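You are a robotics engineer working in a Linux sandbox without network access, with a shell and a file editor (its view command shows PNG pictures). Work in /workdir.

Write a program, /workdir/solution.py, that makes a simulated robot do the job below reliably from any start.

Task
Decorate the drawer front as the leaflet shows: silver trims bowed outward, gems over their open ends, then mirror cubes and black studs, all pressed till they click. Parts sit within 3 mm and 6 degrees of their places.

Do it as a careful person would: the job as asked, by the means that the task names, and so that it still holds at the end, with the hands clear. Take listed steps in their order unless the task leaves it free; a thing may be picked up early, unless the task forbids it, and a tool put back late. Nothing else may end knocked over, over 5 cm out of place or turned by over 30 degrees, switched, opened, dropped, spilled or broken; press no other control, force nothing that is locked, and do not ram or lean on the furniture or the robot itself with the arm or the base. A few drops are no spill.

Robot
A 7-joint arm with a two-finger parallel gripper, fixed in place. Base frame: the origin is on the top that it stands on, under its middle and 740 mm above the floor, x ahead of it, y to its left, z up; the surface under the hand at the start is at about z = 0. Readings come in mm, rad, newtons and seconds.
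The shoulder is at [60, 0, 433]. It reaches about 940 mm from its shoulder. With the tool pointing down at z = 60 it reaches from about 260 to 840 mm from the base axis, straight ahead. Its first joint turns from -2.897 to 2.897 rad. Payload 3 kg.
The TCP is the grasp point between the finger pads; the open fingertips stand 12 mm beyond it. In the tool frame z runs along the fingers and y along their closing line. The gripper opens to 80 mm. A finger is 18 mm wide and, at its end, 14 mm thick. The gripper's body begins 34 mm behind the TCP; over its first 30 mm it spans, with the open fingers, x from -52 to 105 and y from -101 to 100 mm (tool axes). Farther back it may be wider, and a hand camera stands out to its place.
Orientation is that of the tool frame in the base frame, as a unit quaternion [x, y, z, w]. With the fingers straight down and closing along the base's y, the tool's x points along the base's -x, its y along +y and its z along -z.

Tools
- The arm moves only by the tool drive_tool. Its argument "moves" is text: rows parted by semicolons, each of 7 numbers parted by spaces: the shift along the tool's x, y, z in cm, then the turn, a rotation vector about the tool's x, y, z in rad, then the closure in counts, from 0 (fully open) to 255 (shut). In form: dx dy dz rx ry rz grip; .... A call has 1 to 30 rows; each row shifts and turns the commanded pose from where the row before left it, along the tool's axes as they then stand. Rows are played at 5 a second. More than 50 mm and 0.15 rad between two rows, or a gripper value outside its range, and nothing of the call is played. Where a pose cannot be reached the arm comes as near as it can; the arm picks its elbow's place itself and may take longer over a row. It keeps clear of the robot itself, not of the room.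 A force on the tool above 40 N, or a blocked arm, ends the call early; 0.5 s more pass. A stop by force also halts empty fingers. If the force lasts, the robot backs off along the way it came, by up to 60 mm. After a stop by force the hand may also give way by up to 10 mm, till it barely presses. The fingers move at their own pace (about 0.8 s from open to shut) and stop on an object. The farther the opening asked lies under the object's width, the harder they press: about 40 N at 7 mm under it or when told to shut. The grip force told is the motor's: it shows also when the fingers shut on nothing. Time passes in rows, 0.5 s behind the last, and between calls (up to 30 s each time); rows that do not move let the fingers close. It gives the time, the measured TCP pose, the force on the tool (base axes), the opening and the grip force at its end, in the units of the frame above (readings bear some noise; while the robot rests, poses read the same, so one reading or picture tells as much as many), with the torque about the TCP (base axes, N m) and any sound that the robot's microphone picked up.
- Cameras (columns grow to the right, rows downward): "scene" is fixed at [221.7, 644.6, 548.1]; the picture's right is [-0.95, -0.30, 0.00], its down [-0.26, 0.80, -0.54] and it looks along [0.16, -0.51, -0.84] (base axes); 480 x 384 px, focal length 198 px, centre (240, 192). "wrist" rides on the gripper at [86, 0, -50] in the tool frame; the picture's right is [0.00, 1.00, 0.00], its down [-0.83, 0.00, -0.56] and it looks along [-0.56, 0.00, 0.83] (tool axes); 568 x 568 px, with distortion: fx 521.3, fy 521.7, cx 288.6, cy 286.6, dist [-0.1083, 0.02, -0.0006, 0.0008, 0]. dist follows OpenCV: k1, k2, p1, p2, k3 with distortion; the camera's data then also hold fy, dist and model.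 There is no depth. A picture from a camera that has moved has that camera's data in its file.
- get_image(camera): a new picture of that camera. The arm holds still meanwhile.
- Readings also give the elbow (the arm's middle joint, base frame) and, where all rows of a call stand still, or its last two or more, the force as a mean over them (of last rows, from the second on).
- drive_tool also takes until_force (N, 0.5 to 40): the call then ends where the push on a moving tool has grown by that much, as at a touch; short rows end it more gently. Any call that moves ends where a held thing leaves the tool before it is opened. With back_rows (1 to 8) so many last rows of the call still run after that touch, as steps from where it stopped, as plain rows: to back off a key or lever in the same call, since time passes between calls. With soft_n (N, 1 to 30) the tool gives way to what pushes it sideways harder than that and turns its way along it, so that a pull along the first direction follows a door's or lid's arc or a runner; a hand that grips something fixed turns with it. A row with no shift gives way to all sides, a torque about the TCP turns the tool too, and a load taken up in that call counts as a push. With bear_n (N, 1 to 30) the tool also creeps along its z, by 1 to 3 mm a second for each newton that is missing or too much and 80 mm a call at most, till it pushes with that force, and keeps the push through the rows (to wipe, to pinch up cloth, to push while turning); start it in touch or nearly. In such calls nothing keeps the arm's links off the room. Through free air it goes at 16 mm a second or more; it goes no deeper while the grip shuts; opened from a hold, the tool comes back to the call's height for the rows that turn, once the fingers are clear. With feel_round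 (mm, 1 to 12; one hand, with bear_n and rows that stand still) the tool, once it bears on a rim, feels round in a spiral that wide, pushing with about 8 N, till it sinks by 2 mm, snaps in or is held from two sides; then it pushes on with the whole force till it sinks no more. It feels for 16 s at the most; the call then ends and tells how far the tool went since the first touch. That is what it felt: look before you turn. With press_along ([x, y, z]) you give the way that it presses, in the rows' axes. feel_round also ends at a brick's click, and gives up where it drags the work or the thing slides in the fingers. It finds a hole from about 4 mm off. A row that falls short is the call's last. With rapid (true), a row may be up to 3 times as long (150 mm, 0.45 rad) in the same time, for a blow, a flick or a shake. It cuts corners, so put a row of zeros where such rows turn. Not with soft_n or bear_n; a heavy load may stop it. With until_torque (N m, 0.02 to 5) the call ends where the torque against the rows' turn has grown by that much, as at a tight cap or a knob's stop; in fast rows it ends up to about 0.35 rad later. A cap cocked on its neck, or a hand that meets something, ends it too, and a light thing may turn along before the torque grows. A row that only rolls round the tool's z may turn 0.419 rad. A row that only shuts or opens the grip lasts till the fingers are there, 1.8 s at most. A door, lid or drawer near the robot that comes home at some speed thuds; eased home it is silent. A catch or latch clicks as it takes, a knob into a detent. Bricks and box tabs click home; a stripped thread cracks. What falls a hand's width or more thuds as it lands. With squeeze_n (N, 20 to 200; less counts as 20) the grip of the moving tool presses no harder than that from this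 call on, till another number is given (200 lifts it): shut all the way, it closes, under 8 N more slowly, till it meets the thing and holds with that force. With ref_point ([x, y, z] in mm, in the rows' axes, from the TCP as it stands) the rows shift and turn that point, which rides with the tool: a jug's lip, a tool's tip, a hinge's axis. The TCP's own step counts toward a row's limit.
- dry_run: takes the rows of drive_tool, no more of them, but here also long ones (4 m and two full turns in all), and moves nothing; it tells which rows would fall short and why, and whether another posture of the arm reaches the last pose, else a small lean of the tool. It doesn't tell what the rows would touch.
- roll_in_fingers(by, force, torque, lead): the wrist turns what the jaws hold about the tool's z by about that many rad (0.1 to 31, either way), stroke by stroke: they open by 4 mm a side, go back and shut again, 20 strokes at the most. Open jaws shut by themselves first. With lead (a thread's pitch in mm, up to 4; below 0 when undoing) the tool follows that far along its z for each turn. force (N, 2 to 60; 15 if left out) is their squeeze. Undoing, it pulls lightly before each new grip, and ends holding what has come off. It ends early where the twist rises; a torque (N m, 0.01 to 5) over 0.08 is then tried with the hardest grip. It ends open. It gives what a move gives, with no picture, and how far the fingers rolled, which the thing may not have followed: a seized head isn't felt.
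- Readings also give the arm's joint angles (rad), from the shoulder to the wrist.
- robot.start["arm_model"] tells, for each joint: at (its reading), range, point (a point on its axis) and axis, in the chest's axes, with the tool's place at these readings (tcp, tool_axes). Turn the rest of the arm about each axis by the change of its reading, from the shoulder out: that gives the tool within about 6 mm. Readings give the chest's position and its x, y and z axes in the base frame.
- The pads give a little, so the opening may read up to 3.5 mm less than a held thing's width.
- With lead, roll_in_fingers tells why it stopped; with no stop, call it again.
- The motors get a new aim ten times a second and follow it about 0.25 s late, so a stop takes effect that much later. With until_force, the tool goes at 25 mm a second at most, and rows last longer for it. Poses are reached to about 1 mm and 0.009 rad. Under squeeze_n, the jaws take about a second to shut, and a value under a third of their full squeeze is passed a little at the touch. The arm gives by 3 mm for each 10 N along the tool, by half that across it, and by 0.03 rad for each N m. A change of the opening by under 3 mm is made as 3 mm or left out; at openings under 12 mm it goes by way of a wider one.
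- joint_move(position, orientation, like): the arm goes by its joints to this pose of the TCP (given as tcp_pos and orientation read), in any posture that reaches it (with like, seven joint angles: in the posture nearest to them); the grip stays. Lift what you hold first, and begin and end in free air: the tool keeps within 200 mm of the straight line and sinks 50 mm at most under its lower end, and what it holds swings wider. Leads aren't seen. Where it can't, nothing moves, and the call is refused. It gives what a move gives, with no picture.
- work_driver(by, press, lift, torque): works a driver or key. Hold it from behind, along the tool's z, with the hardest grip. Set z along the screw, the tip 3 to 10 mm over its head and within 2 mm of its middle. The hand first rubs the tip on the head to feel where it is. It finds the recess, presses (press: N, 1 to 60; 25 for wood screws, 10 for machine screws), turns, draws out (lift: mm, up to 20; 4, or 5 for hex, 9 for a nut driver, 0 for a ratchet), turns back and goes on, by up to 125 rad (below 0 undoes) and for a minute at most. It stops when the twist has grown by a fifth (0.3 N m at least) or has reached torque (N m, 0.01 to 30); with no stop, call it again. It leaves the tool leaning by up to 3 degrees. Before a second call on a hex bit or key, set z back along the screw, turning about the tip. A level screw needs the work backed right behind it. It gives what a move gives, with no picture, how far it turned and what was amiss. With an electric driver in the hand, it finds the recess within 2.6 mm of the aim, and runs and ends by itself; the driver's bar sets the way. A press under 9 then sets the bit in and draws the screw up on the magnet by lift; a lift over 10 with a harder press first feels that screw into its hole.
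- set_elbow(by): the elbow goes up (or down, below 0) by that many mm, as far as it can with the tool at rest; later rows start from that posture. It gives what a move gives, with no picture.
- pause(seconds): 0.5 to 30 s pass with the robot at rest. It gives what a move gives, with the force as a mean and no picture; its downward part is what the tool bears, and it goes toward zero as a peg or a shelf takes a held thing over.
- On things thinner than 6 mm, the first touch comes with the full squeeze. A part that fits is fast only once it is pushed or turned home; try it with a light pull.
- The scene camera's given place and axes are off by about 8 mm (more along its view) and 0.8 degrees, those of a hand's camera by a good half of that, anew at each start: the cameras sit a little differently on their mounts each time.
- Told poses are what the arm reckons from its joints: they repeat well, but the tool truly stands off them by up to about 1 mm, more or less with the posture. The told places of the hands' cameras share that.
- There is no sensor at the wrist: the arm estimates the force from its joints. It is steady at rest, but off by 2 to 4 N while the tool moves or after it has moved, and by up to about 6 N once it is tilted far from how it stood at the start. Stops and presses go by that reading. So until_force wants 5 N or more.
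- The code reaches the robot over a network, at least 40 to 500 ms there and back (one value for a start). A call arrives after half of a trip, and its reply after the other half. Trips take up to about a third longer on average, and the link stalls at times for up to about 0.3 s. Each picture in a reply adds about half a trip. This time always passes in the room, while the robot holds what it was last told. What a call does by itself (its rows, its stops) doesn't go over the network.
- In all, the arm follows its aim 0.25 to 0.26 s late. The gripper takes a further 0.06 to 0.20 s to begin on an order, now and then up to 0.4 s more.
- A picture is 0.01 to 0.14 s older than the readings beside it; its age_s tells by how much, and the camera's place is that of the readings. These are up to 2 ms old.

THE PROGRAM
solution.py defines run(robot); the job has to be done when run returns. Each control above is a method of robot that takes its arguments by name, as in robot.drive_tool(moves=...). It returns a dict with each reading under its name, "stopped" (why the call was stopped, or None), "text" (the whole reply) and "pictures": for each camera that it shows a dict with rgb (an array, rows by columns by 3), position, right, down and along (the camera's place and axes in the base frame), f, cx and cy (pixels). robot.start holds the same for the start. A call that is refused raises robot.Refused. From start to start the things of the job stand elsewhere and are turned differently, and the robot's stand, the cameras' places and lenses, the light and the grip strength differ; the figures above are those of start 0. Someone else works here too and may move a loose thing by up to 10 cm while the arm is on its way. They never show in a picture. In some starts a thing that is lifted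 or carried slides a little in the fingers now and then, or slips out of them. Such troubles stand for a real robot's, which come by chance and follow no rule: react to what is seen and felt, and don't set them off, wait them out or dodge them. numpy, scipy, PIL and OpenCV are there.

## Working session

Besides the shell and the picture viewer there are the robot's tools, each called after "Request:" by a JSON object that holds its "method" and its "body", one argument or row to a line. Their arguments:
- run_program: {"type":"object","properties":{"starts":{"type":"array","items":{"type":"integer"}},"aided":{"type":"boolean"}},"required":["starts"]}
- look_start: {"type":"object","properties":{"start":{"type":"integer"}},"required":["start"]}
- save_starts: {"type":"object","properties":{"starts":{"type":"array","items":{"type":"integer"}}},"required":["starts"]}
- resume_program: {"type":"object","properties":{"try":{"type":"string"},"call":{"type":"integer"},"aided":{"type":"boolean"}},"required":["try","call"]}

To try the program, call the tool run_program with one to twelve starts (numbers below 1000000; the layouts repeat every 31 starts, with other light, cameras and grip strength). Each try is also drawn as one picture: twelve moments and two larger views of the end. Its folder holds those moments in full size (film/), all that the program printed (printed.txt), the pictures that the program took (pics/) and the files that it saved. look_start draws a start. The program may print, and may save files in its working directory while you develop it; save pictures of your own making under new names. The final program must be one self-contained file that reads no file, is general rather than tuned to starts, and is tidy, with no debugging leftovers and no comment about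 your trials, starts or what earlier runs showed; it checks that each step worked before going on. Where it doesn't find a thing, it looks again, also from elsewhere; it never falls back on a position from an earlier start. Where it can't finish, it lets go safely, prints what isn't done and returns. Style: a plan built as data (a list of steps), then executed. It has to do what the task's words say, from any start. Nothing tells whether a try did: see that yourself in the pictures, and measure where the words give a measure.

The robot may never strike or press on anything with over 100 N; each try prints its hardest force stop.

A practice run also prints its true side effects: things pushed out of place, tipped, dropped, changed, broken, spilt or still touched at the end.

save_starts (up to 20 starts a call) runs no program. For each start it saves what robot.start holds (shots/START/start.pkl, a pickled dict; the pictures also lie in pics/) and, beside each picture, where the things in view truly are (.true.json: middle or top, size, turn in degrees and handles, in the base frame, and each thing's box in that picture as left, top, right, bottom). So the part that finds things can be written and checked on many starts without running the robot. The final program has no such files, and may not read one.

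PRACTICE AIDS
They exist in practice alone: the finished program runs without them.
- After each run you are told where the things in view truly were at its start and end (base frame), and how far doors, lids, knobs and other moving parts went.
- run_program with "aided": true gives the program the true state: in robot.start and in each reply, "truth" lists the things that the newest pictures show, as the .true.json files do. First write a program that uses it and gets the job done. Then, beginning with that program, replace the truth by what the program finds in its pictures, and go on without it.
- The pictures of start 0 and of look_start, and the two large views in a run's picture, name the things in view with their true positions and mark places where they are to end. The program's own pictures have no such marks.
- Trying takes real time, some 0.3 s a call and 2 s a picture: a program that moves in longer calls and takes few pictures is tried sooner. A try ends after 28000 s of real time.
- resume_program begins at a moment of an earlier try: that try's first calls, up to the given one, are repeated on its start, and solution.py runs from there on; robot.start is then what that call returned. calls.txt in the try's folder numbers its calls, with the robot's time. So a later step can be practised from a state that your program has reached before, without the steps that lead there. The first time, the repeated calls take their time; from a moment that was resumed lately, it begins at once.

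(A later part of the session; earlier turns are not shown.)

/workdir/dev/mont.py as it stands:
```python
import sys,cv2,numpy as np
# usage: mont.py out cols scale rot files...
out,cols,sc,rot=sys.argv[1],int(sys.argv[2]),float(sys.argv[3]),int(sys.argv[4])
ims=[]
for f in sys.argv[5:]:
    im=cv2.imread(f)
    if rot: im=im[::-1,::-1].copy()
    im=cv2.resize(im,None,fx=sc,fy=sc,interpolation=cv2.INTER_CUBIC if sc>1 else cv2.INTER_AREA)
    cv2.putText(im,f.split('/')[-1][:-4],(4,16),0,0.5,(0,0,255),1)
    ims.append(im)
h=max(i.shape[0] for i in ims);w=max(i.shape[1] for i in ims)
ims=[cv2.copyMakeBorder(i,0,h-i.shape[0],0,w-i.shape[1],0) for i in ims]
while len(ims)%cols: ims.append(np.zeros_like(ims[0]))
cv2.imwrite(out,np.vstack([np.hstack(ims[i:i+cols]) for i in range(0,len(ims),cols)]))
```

View /workdir/dev/a.png

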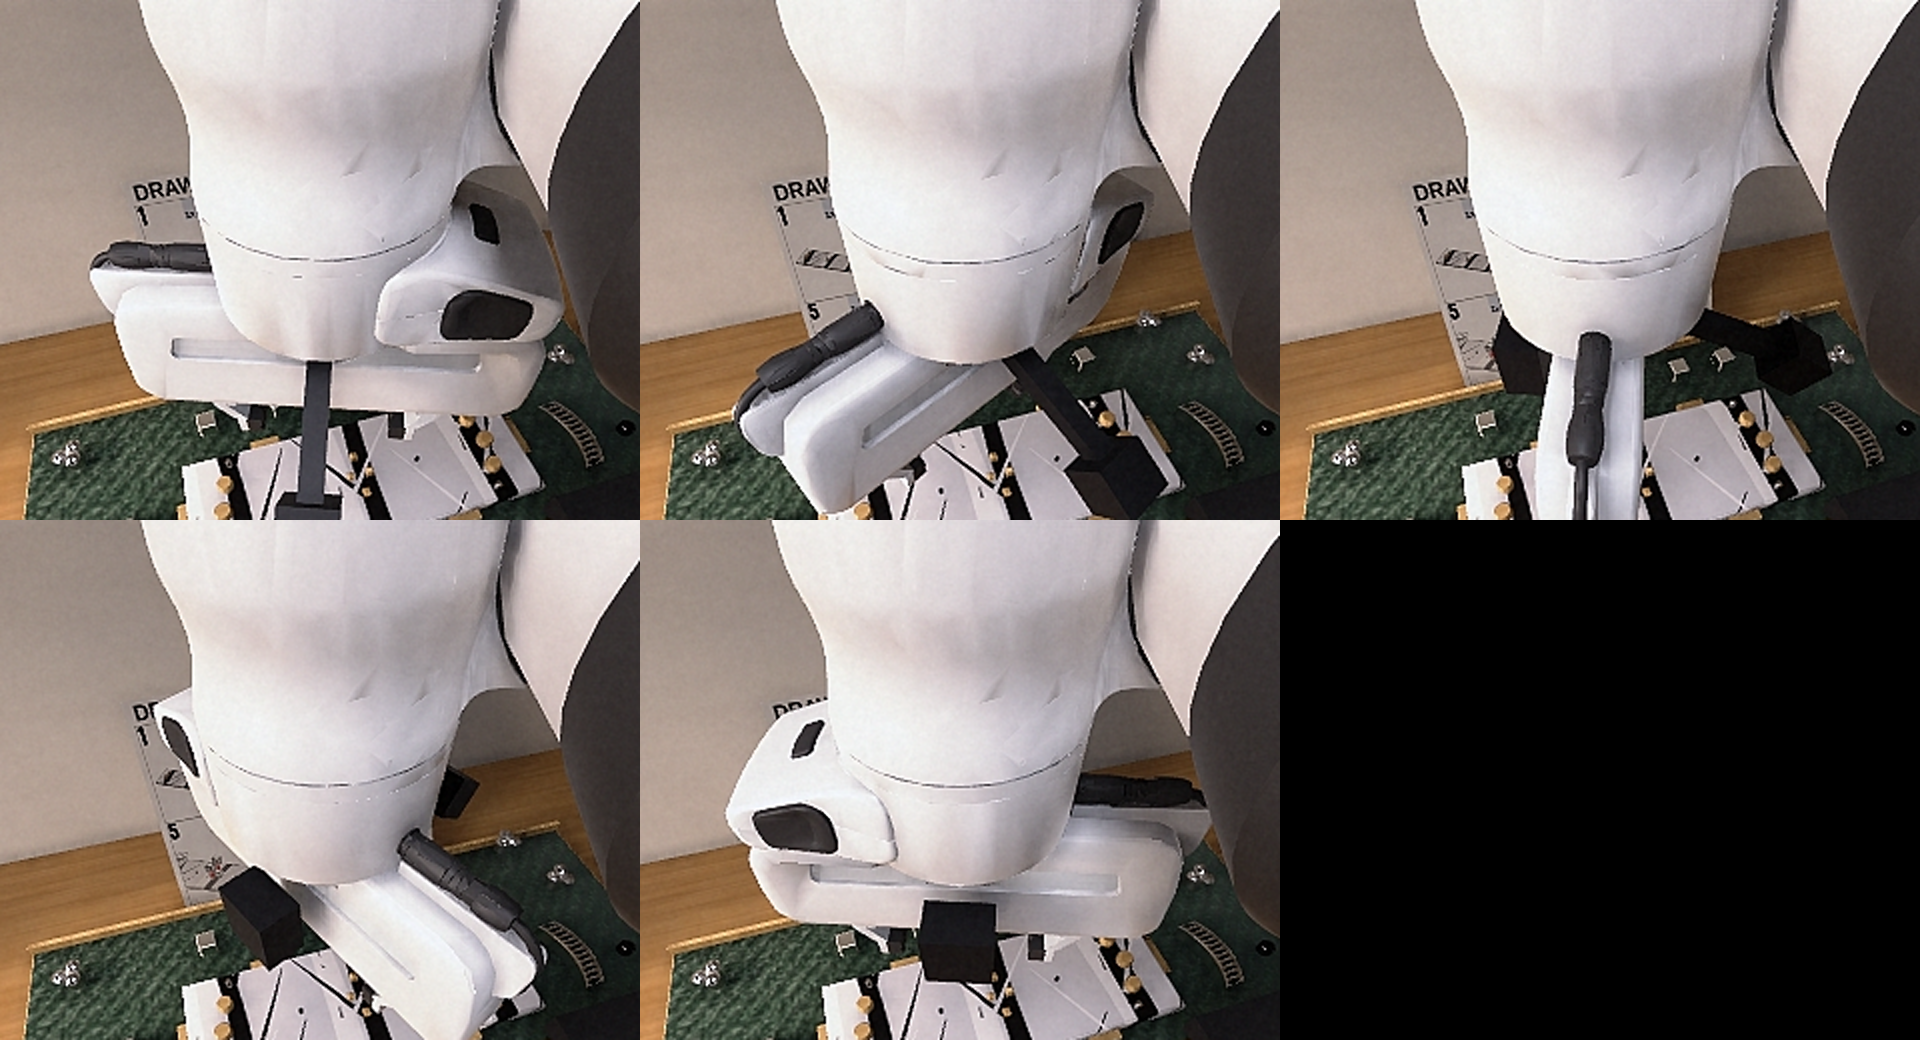

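```bash
cd /workdir; P=runs/005_start24/pics; python3 dev/mont.py dev/a.png 3 1.0 0 $P/050_wrist.png $P/053_wrist.png $P/058_wrist.png;  python3 dev/mont.py dev/b.png 2 2 0 shots/3/pics/000_scene.png shots/15/pics/000_scene.png shots/11/pics/000_scene.png shots/26/pics/000_scene.png
```

```text
(no output)
```

View /workdir/dev/a.png

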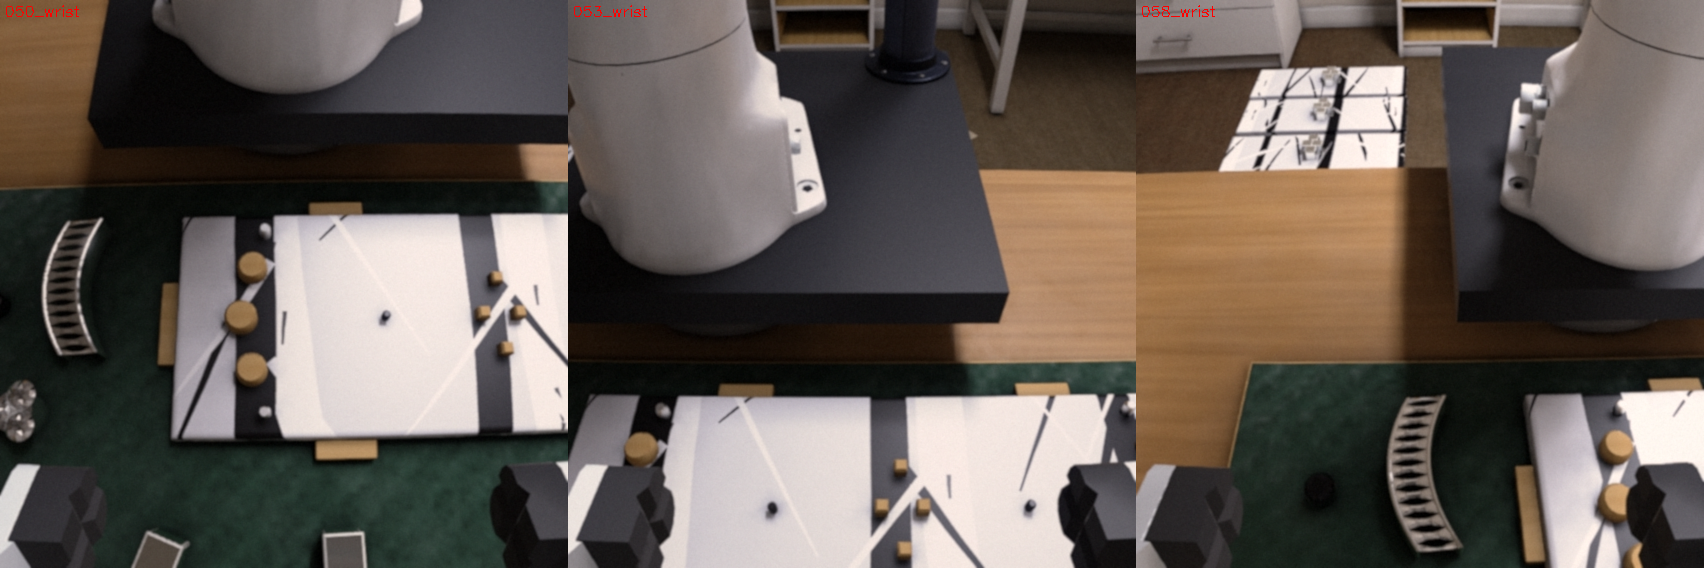

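View /workdir/dev/b.png

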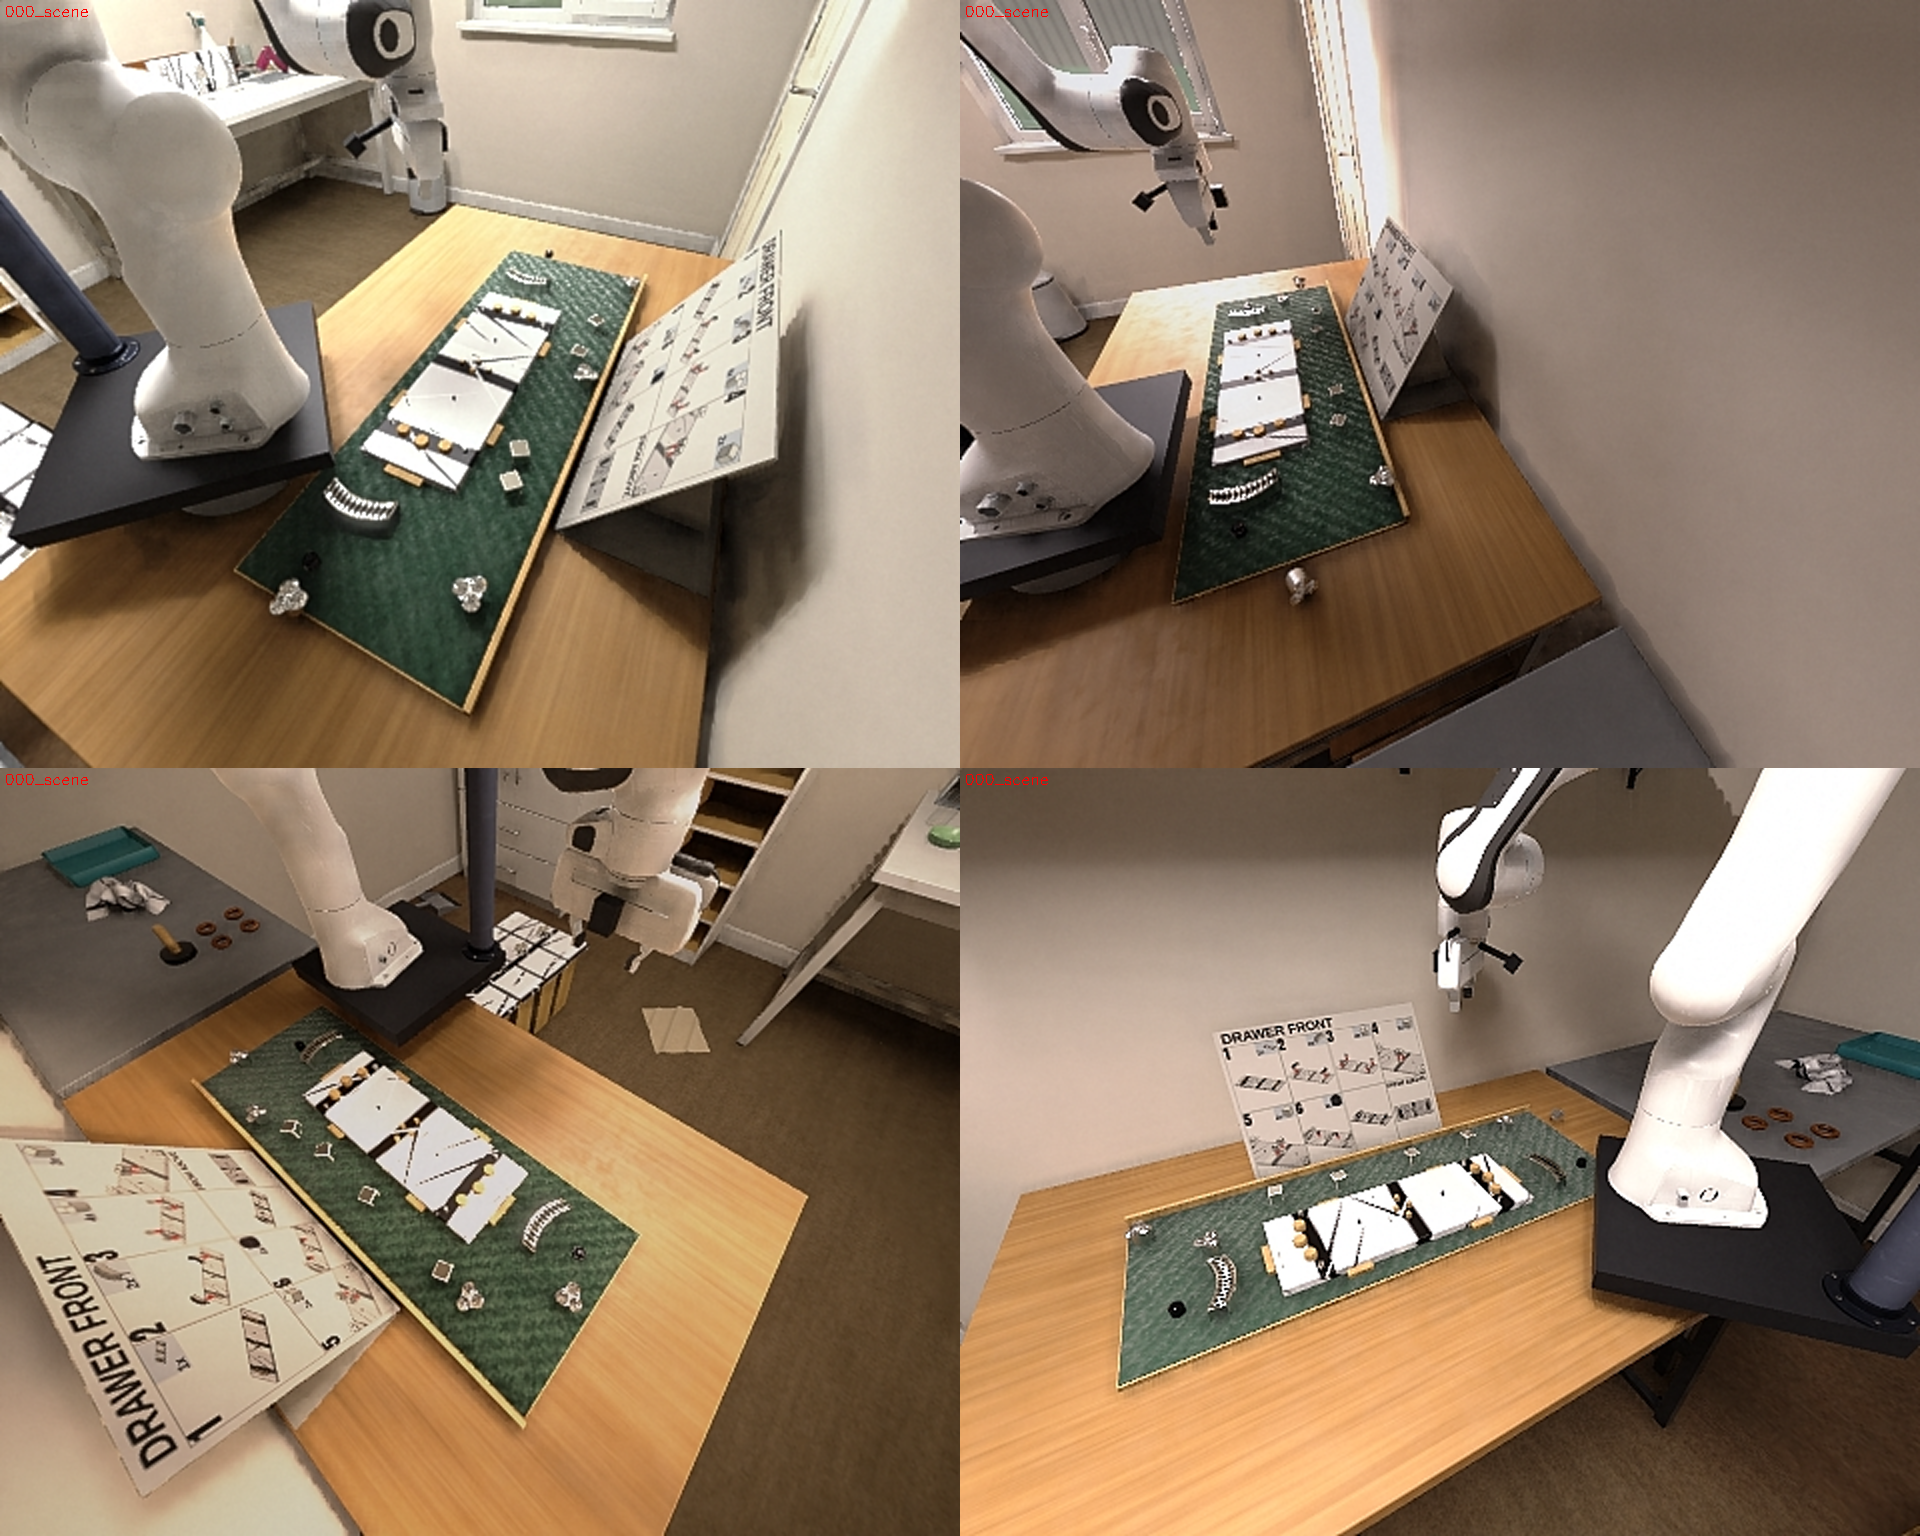

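```bash
cd /workdir; cat > dev/cam.py <<'E'
import numpy as np, cv2, json
def load(path):
    d=json.load(open(path[:-4]+'.json')); d={k:(np.array(v) if isinstance(v,list) else v) for k,v in d.items()}
    d['rgb']=cv2.imread(path)[:,:,::-1].copy(); return d
def K(d): return np.array([[d['f'],0,d['cx']],[0,d.get('fy',d['f']),d['cy']],[0,0,1]])
def ray(d,u,v):
    n=cv2.undistortPoints(np.array([[[u,v]]],float),K(d),np.array(d.get('dist',[0]*5),float))[0,0]
    return d['right']*n[0]+d['down']*n[1]+d['along']
def hit(d,u,v,z):
    r=ray(d,u,v); return d['position']+r*(z-d['position'][2])/r[2]
def tri(obs):
    A=np.zeros((3,3));b=np.zeros(3)
    for d,u,v in obs:
        r=ray(d,u,v);r/=np.linalg.norm(r);M=np.eye(3)-np.outer(r,r);A+=M;b+=M@d['position']
    return np.linalg.solve(A,b)
E
python3 - <<'E'
import sys; sys.path.insert(0,'dev')
from cam import *
np.set_printoptions(precision=0,suppress=True)
P='runs/005_start24/pics/'
a,b,c=[load(P+f'{i:03d}_wrist.png') for i in(50,53,58)]
print('plate corner top',tri([(a,89,118),(c,1459-1136,290)]),'bottom',tri([(a,101,147),(c,1459-1136,320)]))
print(hit(b,1008-568,292,100),hit(b,1000-568,321,80),hit(c,1441-1136,47,100),hit(b,908-568,65,100))
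print('base front',hit(a,287,94,100), hit(b,826-568,205,100))
s=load('shots/15/pics/000_scene.png')
# drawer at 260,245
print('table corner',hit(s,(1602-960)/2,598/2,0),'grey corner',[hit(s,(1622-960)/2,627/2,z) for z in(-40,-20,0,20,40)])
s=load('shots/11/pics/000_scene.png')
print('table corner',hit(s,808/2,(1195-768)/2,0),hit(s,66/2,(1100-768)/2,0),'grey',[hit(s,325/2,(940-768)/2,z) for z in(0,20,40)],[hit(s,50/2,(1092-768)/2,z) for z in(0,20,40)], 'post',hit(s,178/2,(955-768)/2,0))
s=load('shots/26/pics/000_scene.png')
print('table corner',hit(s,(1537-960)/2,(1070-768)/2,0),hit(s,(1020-960)/2,(1195-768)/2,0),'grey',[hit(s,(1547-960)/2,(1068-768)/2,z) for z in(0,20,40)])
E
```

```text
plate corner top [ 148. -126.   99.] bottom [ 154. -125.   75.]
[148. 219. 100.] [156. 217.  80.] [-198. -129.  100.] [-164.  173.  100.]
base front [134.   2. 100.] [ 64.  98. 100.]
table corner [ 676. -391.    0.] grey corner [array([ 698., -424.,  -40.]), array([ 688., -426.,  -20.]), array([ 678., -429.,    0.]), array([ 668., -431.,   20.]), array([ 658., -433.,   40.])]
table corner [-123.  972.    0.] [ 652. -256.    0.] grey [array([ -34., -290.,    0.]), array([ -18., -256.,   20.]), array([  -2., -222.,   40.])] [array([ 666., -303.,    0.]), array([ 656., -268.,   20.]), array([ 646., -234.,   40.])] post [ 267. -540.    0.]
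table corner [ 322. -653.    0.] [1199.  248.    0.] grey [array([ 295., -677.,    0.]), array([ 292., -629.,   20.]), array([ 290., -582.,   40.])]
```

```bash
cd /workdir; python3 - <<'E'
import sys; sys.path.insert(0,'dev')
from cam import *
ims=[]
for s in (2,3,5,9,13,16,17,20,24,26,29,30):
    d=load(f'shots/{s}/pics/000_scene.png'); im=d['rgb'][:,:,::-1].copy()
    P=np.array([[150,-125,100],[150,220,100],[-200,220,100],[-200,-125,100]],float)
    for i in range(4):
        Q=np.linspace(P[i],P[(i+1)%4],60)-d['position']; z=Q@d['along']
        for q,zz in zip(Q,z):
            if zz>0: cv2.circle(im,(int(d['cx']+d['f']*q@d['right']/zz),int(d['cy']+d['f']*q@d['down']/zz)),1,(0,0,255),-1)
    ims.append(im)
cv2.imwrite('dev/a.png',np.vstack([np.hstack(ims[i:i+4]) for i in (0,4,8)]))
E
cat > dev/kin.py <<'E'
import numpy as np
from scipy.spatial.transform import Rotation as Rot
SH=np.array([60.,0,433])
def ik(p,R,q7):
    """p (n,3), R (n,3,3), q7 (n,) -> q (2,n,7)"""
    z=R[...,2]; x6=-np.cos(q7)[:,None]*R[...,0]+np.sin(q7)[:,None]*R[...,1]
    a6=np.cross(x6,z); W=p-207*z-88*x6; v=W-SH
    dot=lambda a,b:(a*b).sum(-1)
    ca,sa=316*384-82.5**2,82.5*700
    with np.errstate(invalid='ignore'):
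        q4=np.arctan2(sa,ca)+np.arccos((dot(v,v)-316**2-384**2-2*82.5**2)/2/np.hypot(ca,sa))
        A=384+316*np.cos(q4)+82.5*np.sin(q4); B=-82.5-316*np.sin(q4)+82.5*np.cos(q4)
        q6=np.arctan2(dot(v,x6),dot(v,z))+np.array([[1],[-1]])*np.arccos(A/np.hypot(dot(v,x6),dot(v,z)))
    q6=(q6+1.5)%(2*np.pi)-1.5
    f=np.cos(q6)[...,None]*z+np.sin(q6)[...,None]*x6
    nf=(v-A[:,None]*f)/B[:,None]
    u=np.cos(q4)[:,None]*f-np.sin(q4)[:,None]*nf
    a4=np.cross(f,nf)
    q1=np.arctan2(u[...,1],u[...,0]); q2=np.arccos(u[...,2])
    a2=np.stack([-np.sin(q1),np.cos(q1),0*q1],-1)
    ang=lambda a,b,n:np.arctan2(dot(np.cross(a,b),n),dot(a,b))
    return np.stack(np.broadcast_arrays(q1,q2,ang(a2,a4,u),q4,ang(a4,a6,f),q6,q7),-1)
if __name__=='__main__':
    import pickle
    np.set_printoptions(precision=3,suppress=True,linewidth=150)
    for s in (0,1,9,20):
        d=pickle.load(open(f'shots/{s}/start.pkl','rb'))
        q=np.array(d['joint angles']);print(q)
        print(ik(np.array([d['tcp_pos']]),Rot.from_quat(d['orientation']).as_matrix()[None],q[6:7])[:,0])
    print(ik(np.array([[19.6, 639.5, 15.4]]),Rot.from_quat([0.653, 0.654, 0.271, -0.269]).as_matrix()[None],np.array([-.813]))[:,0],[1.093, 1.121, 0.497, 1.724, -2.782, 0.44, -0.813])
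E
python3 dev/kin.py
```

```text
[ 1.154 -0.218  0.44   2.705  0.154  0.639  1.459]
[[ 1.768  2.924 -2.981  2.705  2.986  2.917  1.459]
 [-1.99   0.218 -2.7    2.705  0.155  0.64   1.459]]
[ 0.695 -0.063  0.035  2.594  0.005  0.613  0.726]
[[ 0.735  2.902 -3.136  2.594  3.138  2.833  0.726]
 [-2.448  0.063 -3.105  2.594  0.004  0.611  0.726]]
[ 1.122 -0.096  0.677  2.714  0.124  0.506  1.688]
[[ 2.302  3.052 -2.643  2.715  3.017  2.791  1.688]
 [-2.016  0.096 -2.468  2.715  0.125  0.505  1.688]]
[ 0.023 -0.199 -0.108  2.613 -0.028  0.726 -0.063]
[[-0.092  2.794  3.139  2.613 -3.114  2.961 -0.063]
 [-3.115  0.199  3.03   2.613 -0.027  0.727 -0.063]]
[[ 1.093  1.12   0.497  1.724 -2.781  0.441 -0.813]
 [ 2.611  2.246 -1.527  1.724 -0.36  -1.04  -0.813]] [1.093, 1.121, 0.497, 1.724, -2.782, 0.44, -0.813]
```

View /workdir/dev/a.png

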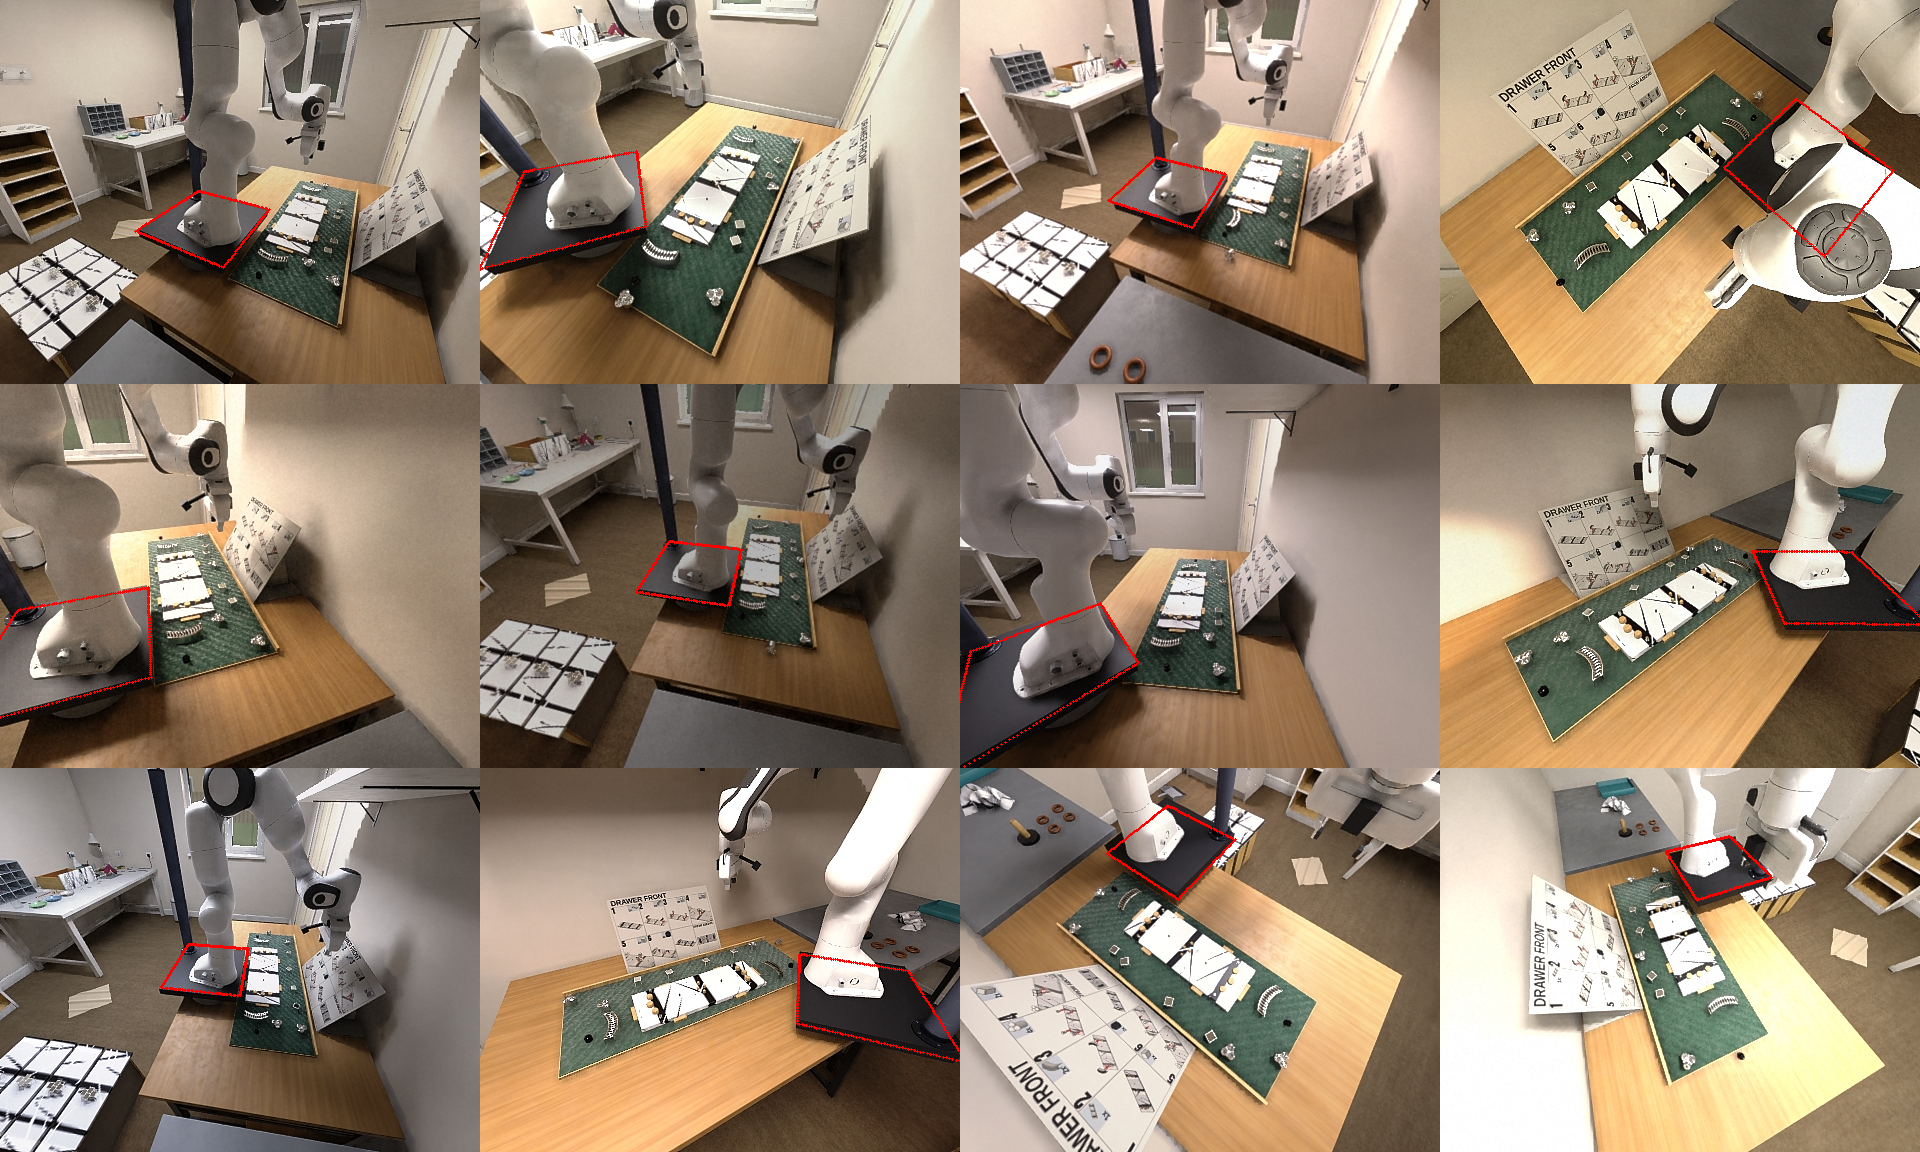

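```bash
mkdir -p /workdir/src; cd /workdir; cat > dev/core0.py <<'E'
import numpy as np, cv2, pickle
from scipy.spatial.transform import Rotation as Rot
np.set_printoptions(precision=2,suppress=True,linewidth=170)
UP=np.array([0,0,1.])
def rot(axis,deg): return Rot.from_euler(axis,deg,degrees=True).as_matrix()
def tool(yaw,lean=0):
    return rot('z',yaw)@rot('y',180+lean)
def dot(a,b): return (a*b).sum(-1)
SHOULDER=np.array([60.,0,433])
LIM=np.array([[-2.86234, 2.86234], [-1.72788, 1.72788], [-2.86234, 2.86234], [0.10472, 3.03687], [-2.86234, 2.86234], [-0.57596, 3.12414], [-3.64774, 2.07694]])
def inverse(p,R,q7):
    z=R[...,2]; x6=-np.cos(q7)[...,None]*R[...,0]+np.sin(q7)[...,None]*R[...,1]
    a6=np.cross(x6,z); v=p-207*z-88*x6-SHOULDER
    ca,sa=316*384-82.5**2,82.5*700
    with np.errstate(invalid='ignore'):
        q4=np.arctan2(sa,ca)+np.arccos((dot(v,v)-316**2-384**2-2*82.5**2)/2/np.hypot(ca,sa))
        A=384+316*np.cos(q4)+82.5*np.sin(q4); B=-82.5-316*np.sin(q4)+82.5*np.cos(q4)
        sw=np.arccos(A/np.hypot(dot(v,x6),dot(v,z)))
        q6=(np.arctan2(dot(v,x6),dot(v,z))+np.stack([sw,-sw])+1.5)%(2*np.pi)-1.5
        f=np.cos(q6)[...,None]*z+np.sin(q6)[...,None]*x6
        nf=(v-A[...,None]*f)/B[...,None]
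        u=np.cos(q4)[...,None]*f-np.sin(q4)[...,None]*nf
        a4=np.cross(f,nf)
        q1=np.arctan2(u[...,1],u[...,0]); q2=np.arccos(u[...,2])
        a2=np.stack([-np.sin(q1),np.cos(q1),0*q1],-1)
        ang=lambda a,b,n:np.arctan2(dot(np.cross(a,b),n),dot(a,b))
        q=np.stack(np.broadcast_arrays(q1,q2,ang(a2,a4,u),q4,ang(a4,a6,f),q6,q7),-1)
        m=q*[1,-1,1,1,1,1,1]; m[...,[0,2]]-=np.pi*np.sign(m[...,[0,2]])
    return np.concatenate([q,m])
def forward(q):
    c,s=np.cos(q.T)[...,None],np.sin(q.T)[...,None]
    r=c[0]*[1,0,0]+s[0]*[0,1,0]; a2=np.cross(UP,r); u=s[1]*r+c[1]*UP
    a4=c[2]*a2+s[2]*np.cross(u,a2); nu=np.cross(a4,u)
    E=SHOULDER+316*u+82.5*nu; f=c[3]*u+s[3]*nu
    W=E+384*f-82.5*np.cross(a4,f)
    a6=c[4]*a4+s[4]*np.cross(f,a4); g=np.cross(a6,f)
    z=c[5]*f+s[5]*g; x6=s[5]*f-c[5]*g
    X=s[6]*a6-c[6]*x6; Y=s[6]*x6+c[6]*a6; p=W+88*x6+207*z
    balls=[(E+60*a4,58),(E-60*a4,58),(W-290*f,60),(W-210*f+20*a6,60),(W-130*f+80*a6,35),(W-65*f+85*a6,35),(W+70*a6,58),(W,55),(p-232*z,52),(p-190*z,52),(p-135*z,46),
           (p-122*z-62*Y,28),(p-60*z+92*X,19),(p-72*z-36*X,21)]+[(p-h*z+y*Y,28) for h in(60,85) for y in(-76,-38,0,38,76)]
    trunk=[(SHOULDER+75*a2,60),(SHOULDER-75*a2,60),(SHOULDER+120*u,60),(SHOULDER+190*u,60)]
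    pack=lambda b:(np.stack([x for x,_ in b],1),np.array([r for _,r in b],float))
    return p,np.stack([X,Y,z],-1),pack(balls),pack(trunk)
def box_dist(P,lo,hi): return np.linalg.norm(np.maximum(np.maximum(np.array(lo)-P,P-np.array(hi)),0),axis=-1)
def arm_room(q,D):
    p,R,(B,r),(T,rt)=forward(q)
    own=np.minimum.reduce([box_dist(B,[60,0,100],[60,0,433])-65,box_dist(B,[-20,-20,100],[60,20,170])-72,box_dist(B,[-200,-125,75],[150,220,100]),box_dist(B,[-164,173,100],[-164,173,2000])-30])-r
    near=(np.linalg.norm(B[:,4:,None]-T[:,None],axis=-1)-r[4:,None]-rt).min((1,2))
    L=(B-D[:3,3])@D[:3,:3]
    back=np.minimum(410-L[...,1],np.maximum((221+0.725*L[...,2]-L[...,1])*0.81,L[...,2]-270))-r
    floor=(B[:,:11,2]-r[:11]-60).min(1)
    return np.minimum(own.min(1),near),np.minimum(back.min(1)-15,floor)
def posture(p,R,D,near=None,n=400):
    q=inverse(np.array(p,float),R,np.linspace(*LIM[6],n)).reshape(-1,7)
    q=q[((q>LIM[:,0]+.03)&(q<LIM[:,1]-.03)).all(1)&(q[:,5]<2.2)]
    if not len(q): return None
    own,room=arm_room(q,D); ok=(own>8)&(room>0)
    q=q[ok]
    if not len(q): return None
    cost=q[:,2]**2*.5+q[:,4]**2*.5+np.maximum(0,30-own[ok])*.05
    if near is not None: cost=cost+0.02*((q-near)**2).sum(1)
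    return q[cost.argmin()],cost.min(),own[ok][cost.argmin()]
CAMP=np.array([86,0,-50.]); CAMA=np.array([-0.5621,0,0.8271])
def frame(x,y,yaw,z=0):
    T=np.eye(4);T[:3,:3]=rot('z',yaw);T[:3,3]=x,y,z;return T
class Arm:
    def __init__(s,robot,D):
        s.r=robot; s.last=robot.start; s.grip=0; s.D=D; s.aim=s.pose()
    def pose(s):
        return np.array(s.last['tcp_pos'],float), Rot.from_quat(s.last['orientation']).as_matrix()
    def q(s): return np.array(s.last['joint angles'])
    def swing(s,p,R):
        res=posture(p,R,s.D,s.q())
        if res is None: print('no posture',p); return False
        q=res[0]
        path=np.linspace(s.q(),q,25); own,room=arm_room(path,s.D); pz=forward(path)[0][:,2].min()
        if own.min()<0 or room.min()<-5 or pz<75: print('bad path',own.min(),room.min(),pz); return False
        t=s.last['t']
        try: s.last=s.r.joint_move(position=list(map(float,p)),orientation=list(map(float,Rot.from_matrix(R).as_quat())),like=list(map(float,q)))
        except s.r.Refused as e: print('refused',e,q,res[2]); return False
        s.aim=(np.array(p,float),R)
        P,Rm=s.pose()
        print('swing',np.array(p),'dt %.1f'%(s.last['t']-t),'dq',s.q()-q,'err',P-p,Rot.from_matrix(Rm@R.T).as_rotvec()*57.3,s.last['stopped'])
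        return True
    def go(s,p,R=None,grip=None,step=45,hold=0,**kw):
        p0,R0=s.aim
        if R is None: R=R0
        if grip is not None: s.grip=grip
        p=np.array(p,float)
        rv=Rot.from_matrix(R0.T@R).as_rotvec()
        n=max(1,int(np.ceil(max(np.linalg.norm(p-p0)/step,np.linalg.norm(rv)/0.14))))
        rows=[];Rc=R0
        for i in range(n):
            d=Rc.T@((p-p0)/n)/10
            rows.append(' '.join('%.4f'%v for v in [*d,*(rv/n)])+' %d'%s.grip)
            Rc=Rc@Rot.from_rotvec(rv/n).as_matrix()
        rows+=['0 0 0 0 0 0 %d'%s.grip]*hold
        for k in range(0,len(rows),30):
            s.last=s.r.drive_tool(moves=';'.join(rows[k:k+30]),**kw)
            if s.last['stopped']: break
        s.aim=s.pose() if s.last['stopped'] else (p,R)
        return s.last
    def view(s,target,dist,yaw,lean):
        R=tool(yaw,lean); cam=np.array(target)-R@CAMA*dist
        return cam-R@CAMP,R
    def snap(s,name=None):
        r=s.r.get_image(camera='wrist'); return r
def truth_drawer(robot):
    for t in robot.start['truth']:
        if t['name']=='drawer front': return frame(*t['centre'][:2],t['yaw'])
E
python3 - <<'E'
import sys; sys.path.insert(0,'/workdir/dev')
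from core0 import *
print(tool(0,0)); print(tool(0,34)@CAMA)
q=np.array([[1.154, -0.218, 0.44, 2.705, 0.154, 0.639, 1.459]]); print(forward(q)[:2])
D=frame(260,145,-90)
for p in ([192,-23,54],[192,77,54],[225,-40,24],[236,45,28],[260,-33,45],[163,-170,28],[95,-223,24],[861,277,37],[227,801,24]):
    if p[0]>800: D=frame(463,95,-135)
    print(p)
    for lean in (0,10,-10,20,-20,30,-30,40,-40,50,-50):
        s=''
        for yaw in range(-180,180,15):
            r=posture(p,tool(yaw,lean),D,n=200)
            s+='   . ' if r is None else '%4.1f '%r[1]
        if s.replace('.','').strip(): print('%4d'%lean,s)
E
```

```text
[[-1.  0.  0.]
 [ 0.  1.  0.]
 [-0.  0. -1.]]
[ 0.  0. -1.]
(array([[ 59.33, 400.41, 291.48]]), array([[[-1., -0.,  0.],
        [-0.,  1.,  0.],
        [-0.,  0., -1.]]]))
[192, -23, 54]
 -10  3.1    .    .    .    .    .    .    .    .    .    .    .    .    .    .    .    .    .    .    .    .    .    .    . 
 -20  1.1  1.4    .    .    .    .    .    .    .    .    .    .    .    .    .    .    .    .    .    .    .    .    .  1.9 
 -30  0.0  0.4    .    .    .    .    .    .    .    .    .    .    .    .    .    .    .    .    .    .    .    .    .  0.3 
  40    .    .    .    .    .    .    .    .    .    .  1.0  1.0  1.0  1.0  1.1    .    .    .    .    .    .    .    .    . 
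 -40  0.0  0.0  1.1    .    .    .    .    .    .    .    .    .    .    .    .    .    .    .    .    .    .    .  1.0  0.0 
  50    .    .    .    .    .    .    .    .    .    .  0.7  0.1  0.1  0.1  0.8    .    .    .    .    .    .    .    .    . 
 -50  0.0  0.0  0.8    .    .    .    .    .    .    .    .    .    .    .    .    .    .    .    .    .    .    .  0.7  0.0 
[192, 77, 54]
 -10  3.0    .    .    .    .    .    .    .    .    .    .    .    .    .    .    .    .    .    .    .    .    .    .    . 
  20    .    .    .    .    .    .    .    .    .    .    .  1.6    .    .    .    .    .    .    .    .    .    .    .    . 
 -20  0.6  1.1    .    .    .    .    .    .    .    .    .    .    .    .    .    .    .    .    .    .    .    .    .  1.3 
  30    .    .    .    .    .    .    .    .    .    .    .  0.6  1.1    .    .    .    .    .    .    .    .    .    .    . 
 -30  0.0  0.3    .    .    .    .    .    .    .    .    .    .    .    .    .    .    .    .    .    .    .    .    .  0.4 
  40    .    .    .    .    .    .    .    .    .    .  1.1  0.1  0.3  0.4  1.0    .    .    .    .    .    .    .    .    . 
 -40  0.0  0.0  1.0    .    .    .    .    .    .    .    .    .    .    .    .    .    .    .    .    .    .    .  1.1  0.1 
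  50    .    .    .    .    .    .    .    .    .    .  0.8  0.1  0.0  0.0  0.7    .    .    .    .    .    .    .    .    . 
 -50  0.0  0.0  0.7    .    .    .    .    .    .    .    .    .    .    .    .    .    .    .    .    .    .    .  0.8  0.1 
[225, -40, 24]
   0  3.7  3.6  4.1    .    .    .    .    .    .    .    .    .    .    .    .    .    .    .    .    .    .    .  4.1  3.6 
 -10  2.3  2.3  3.0    .    .    .    .    .    .    .    .    .    .    .    .    .    .    .    .    .    .    .  0.8  1.0 
 -20  0.0  0.0  0.4    .    .    .    .    .    .    .    .    .    .    .    .    .    .    .    .    .    .    .  0.2  0.0 
  30    .    .    .    .    .    .    .    .    .  0.8  0.5  0.7  0.8  0.7  0.5  0.8    .    .    .    .    .    .    .    . 
 -30  0.0  0.0  0.0  0.8    .    .    .    .    .    .    .    .    .    .    .    .    .    .    .    .    .  0.8  0.0  0.0 
  40    .    .    .    .    .    .    .    .    .  0.5  0.0  0.0  0.0  0.0  0.0  0.5    .    .    .    .    .    .    .    . 
 -40  0.0  0.0  0.0  0.5    .    .    .    .    .    .    .    .    .    .    .    .    .    .    .    .    .  0.5  0.0  0.0 
  50    .    .    .    .    .    .    .    .    .  0.2  0.0  0.0  0.0  0.0  0.0  0.2    .    .    .    .    .    .    .    . 
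 -50  0.0  0.0  0.0  0.2    .    .    .    .    .    .    .    .    .    .    .    .    .    .    .    .    .  0.2  0.0  0.0 
[236, 45, 28]
   0  3.0  3.0  3.5    .    .    .    .    .    .    .    .    .    .    .    .    .    .    .    .    .    .    .  3.5  3.0 
  10  4.4  4.3  4.7    .    .    .    .    .    .  3.4    .    .    .    .    .  1.0    .    .    .    .    .    .  4.4  4.1 
 -10  0.3  0.5  0.9  1.3    .    .    .    .    .    .    .    .    .    .    .    .    .    .    .    .    .  3.4  0.4  0.3 
  20    .    .    .    .    .    .    .    .    .  0.6  0.8  1.1    .  1.1  0.8  0.6    .    .    .    .    .    .    .    . 
 -20  0.0  0.0  0.0  0.6    .    .    .    .    .    .    .    .    .    .    .    .    .    .    .    .    .  0.6  0.0  0.0 
  30    .    .    .    .    .    .    .    .    .  0.3  0.0  0.2  0.2  0.1  0.0  0.3    .    .    .    .    .    .    .    . 
 -30  0.0  0.0  0.0  0.3    .    .    .    .    .    .    .    .    .    .    .    .    .    .    .    .    .  0.3  0.0  0.0 
  40    .    .    .    .    .    .    .    .  1.0  0.1  0.1  0.0  0.0  0.0  0.0  0.0  1.0    .    .    .    .    .    .    . 
 -40  0.0  0.0  0.0  0.0  1.0    .    .    .    .    .    .    .    .    .    .    .    .    .    .    .  1.0  0.1  0.1  0.0 
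  50    .    .    .    .    .    .    .    .  0.8  0.1  0.1  0.0  0.0  0.0  0.0  0.0  0.8    .    .    .    .    .    .    . 
 -50  0.0  0.0  0.0  0.0  0.8    .    .    .    .    .    .    .    .    .    .    .    .    .    .    .  0.8  0.1  0.1  0.0 
[260, -33, 45]
   0  2.7  2.7  2.7  2.8  3.4  3.8    .  3.8  3.4  2.9  3.6    .    .    .  3.6  2.9  3.4  3.8    .  3.8  3.4  2.8  2.7  2.7 
  10  3.5  3.4  3.2  3.5  3.8    .    .  1.0  0.5  0.1  0.2  0.5  0.7  0.5  0.2  0.2  0.6  3.4    .    .  4.0  3.7  3.4  3.5 
 -10  0.0  0.0  0.3  0.2  0.6  3.4    .    .  4.0  3.8    .    .    .    .    .  3.6  3.8    .    .  1.0  0.5  0.1  0.0  0.0 
  20    .  4.5  3.7  3.8    .    .    .  0.9  0.2  0.0  0.0  0.0  0.0  0.0  0.0  0.0  0.2  0.9    .    .    .  4.3  4.8    . 
 -20  0.0  0.0  0.0  0.1  0.3  0.9    .    .    .  4.3    .    .    .    .    .  3.8    .    .    .  0.9  0.2  0.0  0.0  0.0 
  30    .    .  4.1    .    .    .    .  0.8  0.1  0.0  0.0  0.0  0.0  0.0  0.1  0.1  0.1  0.8    .    .    .    .    .    . 
 -30  0.0  0.0  0.1  0.1  0.2  0.9    .    .    .    .    .    .    .    .  4.2    .    .    .    .  0.8  0.1  0.0  0.0  0.0 
  40    .    .    .    .    .    .    .  0.7  0.1  0.0  0.0  0.0  0.0  0.0  0.1  0.1  0.1  0.7    .    .    .    .    .    . 
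 -40  0.0  0.0  0.1  0.1  0.1  0.8    .    .    .    .    .    .    .    .    .    .    .    .    .  0.7  0.1  0.0  0.0  0.0 
  50    .    .    .    .    .    .    .  0.6  0.1  0.0  0.0  0.0  0.0  0.0  0.1  0.1  0.1  0.6    .    .    .    .    .    . 
 -50  0.0  0.0  0.1  0.1  0.1  0.7    .    .    .    .    .    .    .    .    .    .    .    .    .  0.6  0.1  0.0  0.0  0.0 
[163, -170, 28]
 -10    .    .    .    .    .    .    .    .    .    .    .    .    .    .    .    .    .    .    .    .    .  1.1  0.9    . 
  20    .    .    .    .    .  0.8    .    .    .    .    .  0.9    .    .    .    .    .    .    .    .    .    .    .    . 
 -20    .    .    .    .    .    .    .    .    .    .    .    .    .    .    .    .    .  0.7  0.6  0.6  0.6  0.6  0.5  0.7 
  30    .    .    .    .    .  0.7  1.0    .    .  1.1  0.8  0.4  0.8    .    .    .    .    .    .    .    .    .    .    . 
 -30  0.8    .    .    .    .    .    .    .    .    .    .    .    .    .    .    .    .  0.2  0.0  0.0  0.0  0.0  0.0  0.2 
  40    .    .    .    .  1.0  0.4  0.6  0.6  0.6  0.5  0.3  0.1  0.4    .    .    .    .    .    .    .    .    .    .    . 
 -40  0.4    .    .    .    .    .    .    .    .    .    .    .    .    .    .    .  1.0  0.1  0.0  0.0  0.0  0.0  0.0  0.1 
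  50    .    .    .    .  0.6  0.1  0.0  0.0  0.0  0.0  0.0  0.1  0.1  1.1    .    .    .    .    .    .    .    .    .    . 
 -50  0.1  1.1    .    .    .    .    .    .    .    .    .    .    .    .    .    .  0.6  0.1  0.0  0.0  0.0  0.0  0.0  0.1 
[95, -223, 24]
   0    .    .    .  3.4    .    .    .    .    .  3.5    .    .    .    .    .  3.3  2.7  2.7  2.7  2.7  2.7  3.3    .    . 
  10    .    .  1.0  0.4  1.0    .    .    .  1.0  0.4  1.0    .    .    .    .    .  3.7  3.4  3.5  3.4  3.9    .    .    . 
 -10    .    .    .    .    .    .    .    .    .    .    .    .    .    .  1.0  0.3  0.0  0.0  0.0  0.0  0.0  0.3  1.1    . 
  20    .    .  0.8  0.0  0.3  0.6  0.7  0.6  0.3  0.0  0.8    .    .    .    .    .    .  4.3    .    .    .    .    .    . 
 -20    .    .    .    .    .    .    .    .    .    .    .    .    .    .  0.8  0.0  0.0  0.0  0.0  0.0  0.0  0.0  0.8    . 
  30    .    .  0.6  0.1  0.0  0.0  0.0  0.0  0.0  0.0  0.6    .    .    .    .    .    .    .    .    .    .    .    .    . 
 -30    .    .    .    .    .    .    .    .    .    .    .    .    .    .  0.6  0.1  0.0  0.0  0.0  0.0  0.0  0.0  0.6    . 
  40    .    .  0.4  0.1  0.1  0.0  0.0  0.0  0.0  0.0  0.3    .    .    .    .    .    .    .    .    .    .    .    .    . 
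 -40    .    .    .    .    .    .    .    .    .    .    .    .    .    .  0.4  0.1  0.1  0.0  0.0  0.0  0.0  0.0  0.3    . 
  50    .  1.1  0.2  0.1  0.0  0.0  0.0  0.0  0.0  0.0  0.1  1.0    .    .    .    .    .    .    .    .    .    .    .    . 
 -50    .    .    .    .    .    .    .    .    .    .    .    .    .  1.1  0.2  0.1  0.0  0.0  0.0  0.0  0.0  0.0  0.1  1.0 
[861, 277, 37]
  30    .  0.0  0.0    .    .    .    .    .    .    .    .    .    .    .    .    .    .    .    .    .    .    .    .    . 
 -30    .    .    .    .    .    .    .    .    .    .    .    .    .  0.0  0.0    .    .    .    .    .    .    .    .    . 
  40  0.1  0.0  0.0    .    .    .    .    .    .    .    .    .    .    .    .    .    .    .    .    .    .    .    .  0.1 
 -40    .    .    .    .    .    .    .    .    .    .    .  0.1  0.1  0.0  0.0    .    .    .    .    .    .    .    .    . 
  50    .    .  0.3    .    .    .    .    .    .    .    .    .    .    .    .    .    .    .    .    .    .    .    .  0.5 
 -50    .    .    .    .    .    .    .    .    .    .    .  0.6    .    .  0.1    .    .    .    .    .    .    .    .    . 
[227, 801, 24]
  20    .    .    .  0.0  0.0  0.0  0.0  0.2    .    .    .    .    .    .    .    .    .    .    .    .    .    .    .    . 
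 -20    .    .    .    .    .    .    .    .    .    .    .    .    .    .    .  0.0  0.0  0.0  0.0  0.0    .    .    .    . 
  30    .    .  0.1  0.1  0.0  0.0  0.0  0.3  0.1    .    .    .    .    .    .    .    .    .    .    .    .    .    .    . 
 -30    .    .    .    .    .    .    .    .    .    .    .    .    .    .  0.1  0.1  0.0  0.0  0.0  0.0  0.1    .    .    . 
  40    .    .  0.2  0.2  0.3  0.0  0.0  0.2  0.2  0.2    .    .    .    .    .    .    .    .    .    .    .    .    .    . 
 -40    .    .    .    .    .    .    .    .    .    .    .    .    .    .  0.2  0.2  0.3  0.0  0.0  0.1  0.2  0.2    .    . 
  50    .    .  0.4  0.5  0.7  0.8  0.3  0.3  0.3  0.3    .    .    .    .    .    .    .    .    .    .    .    .    .    . 
 -50    .    .    .    .    .    .    .    .    .    .    .    .    .    .  0.4  0.5  0.7  0.4  0.2  0.3  0.3  0.3    .    . 
```

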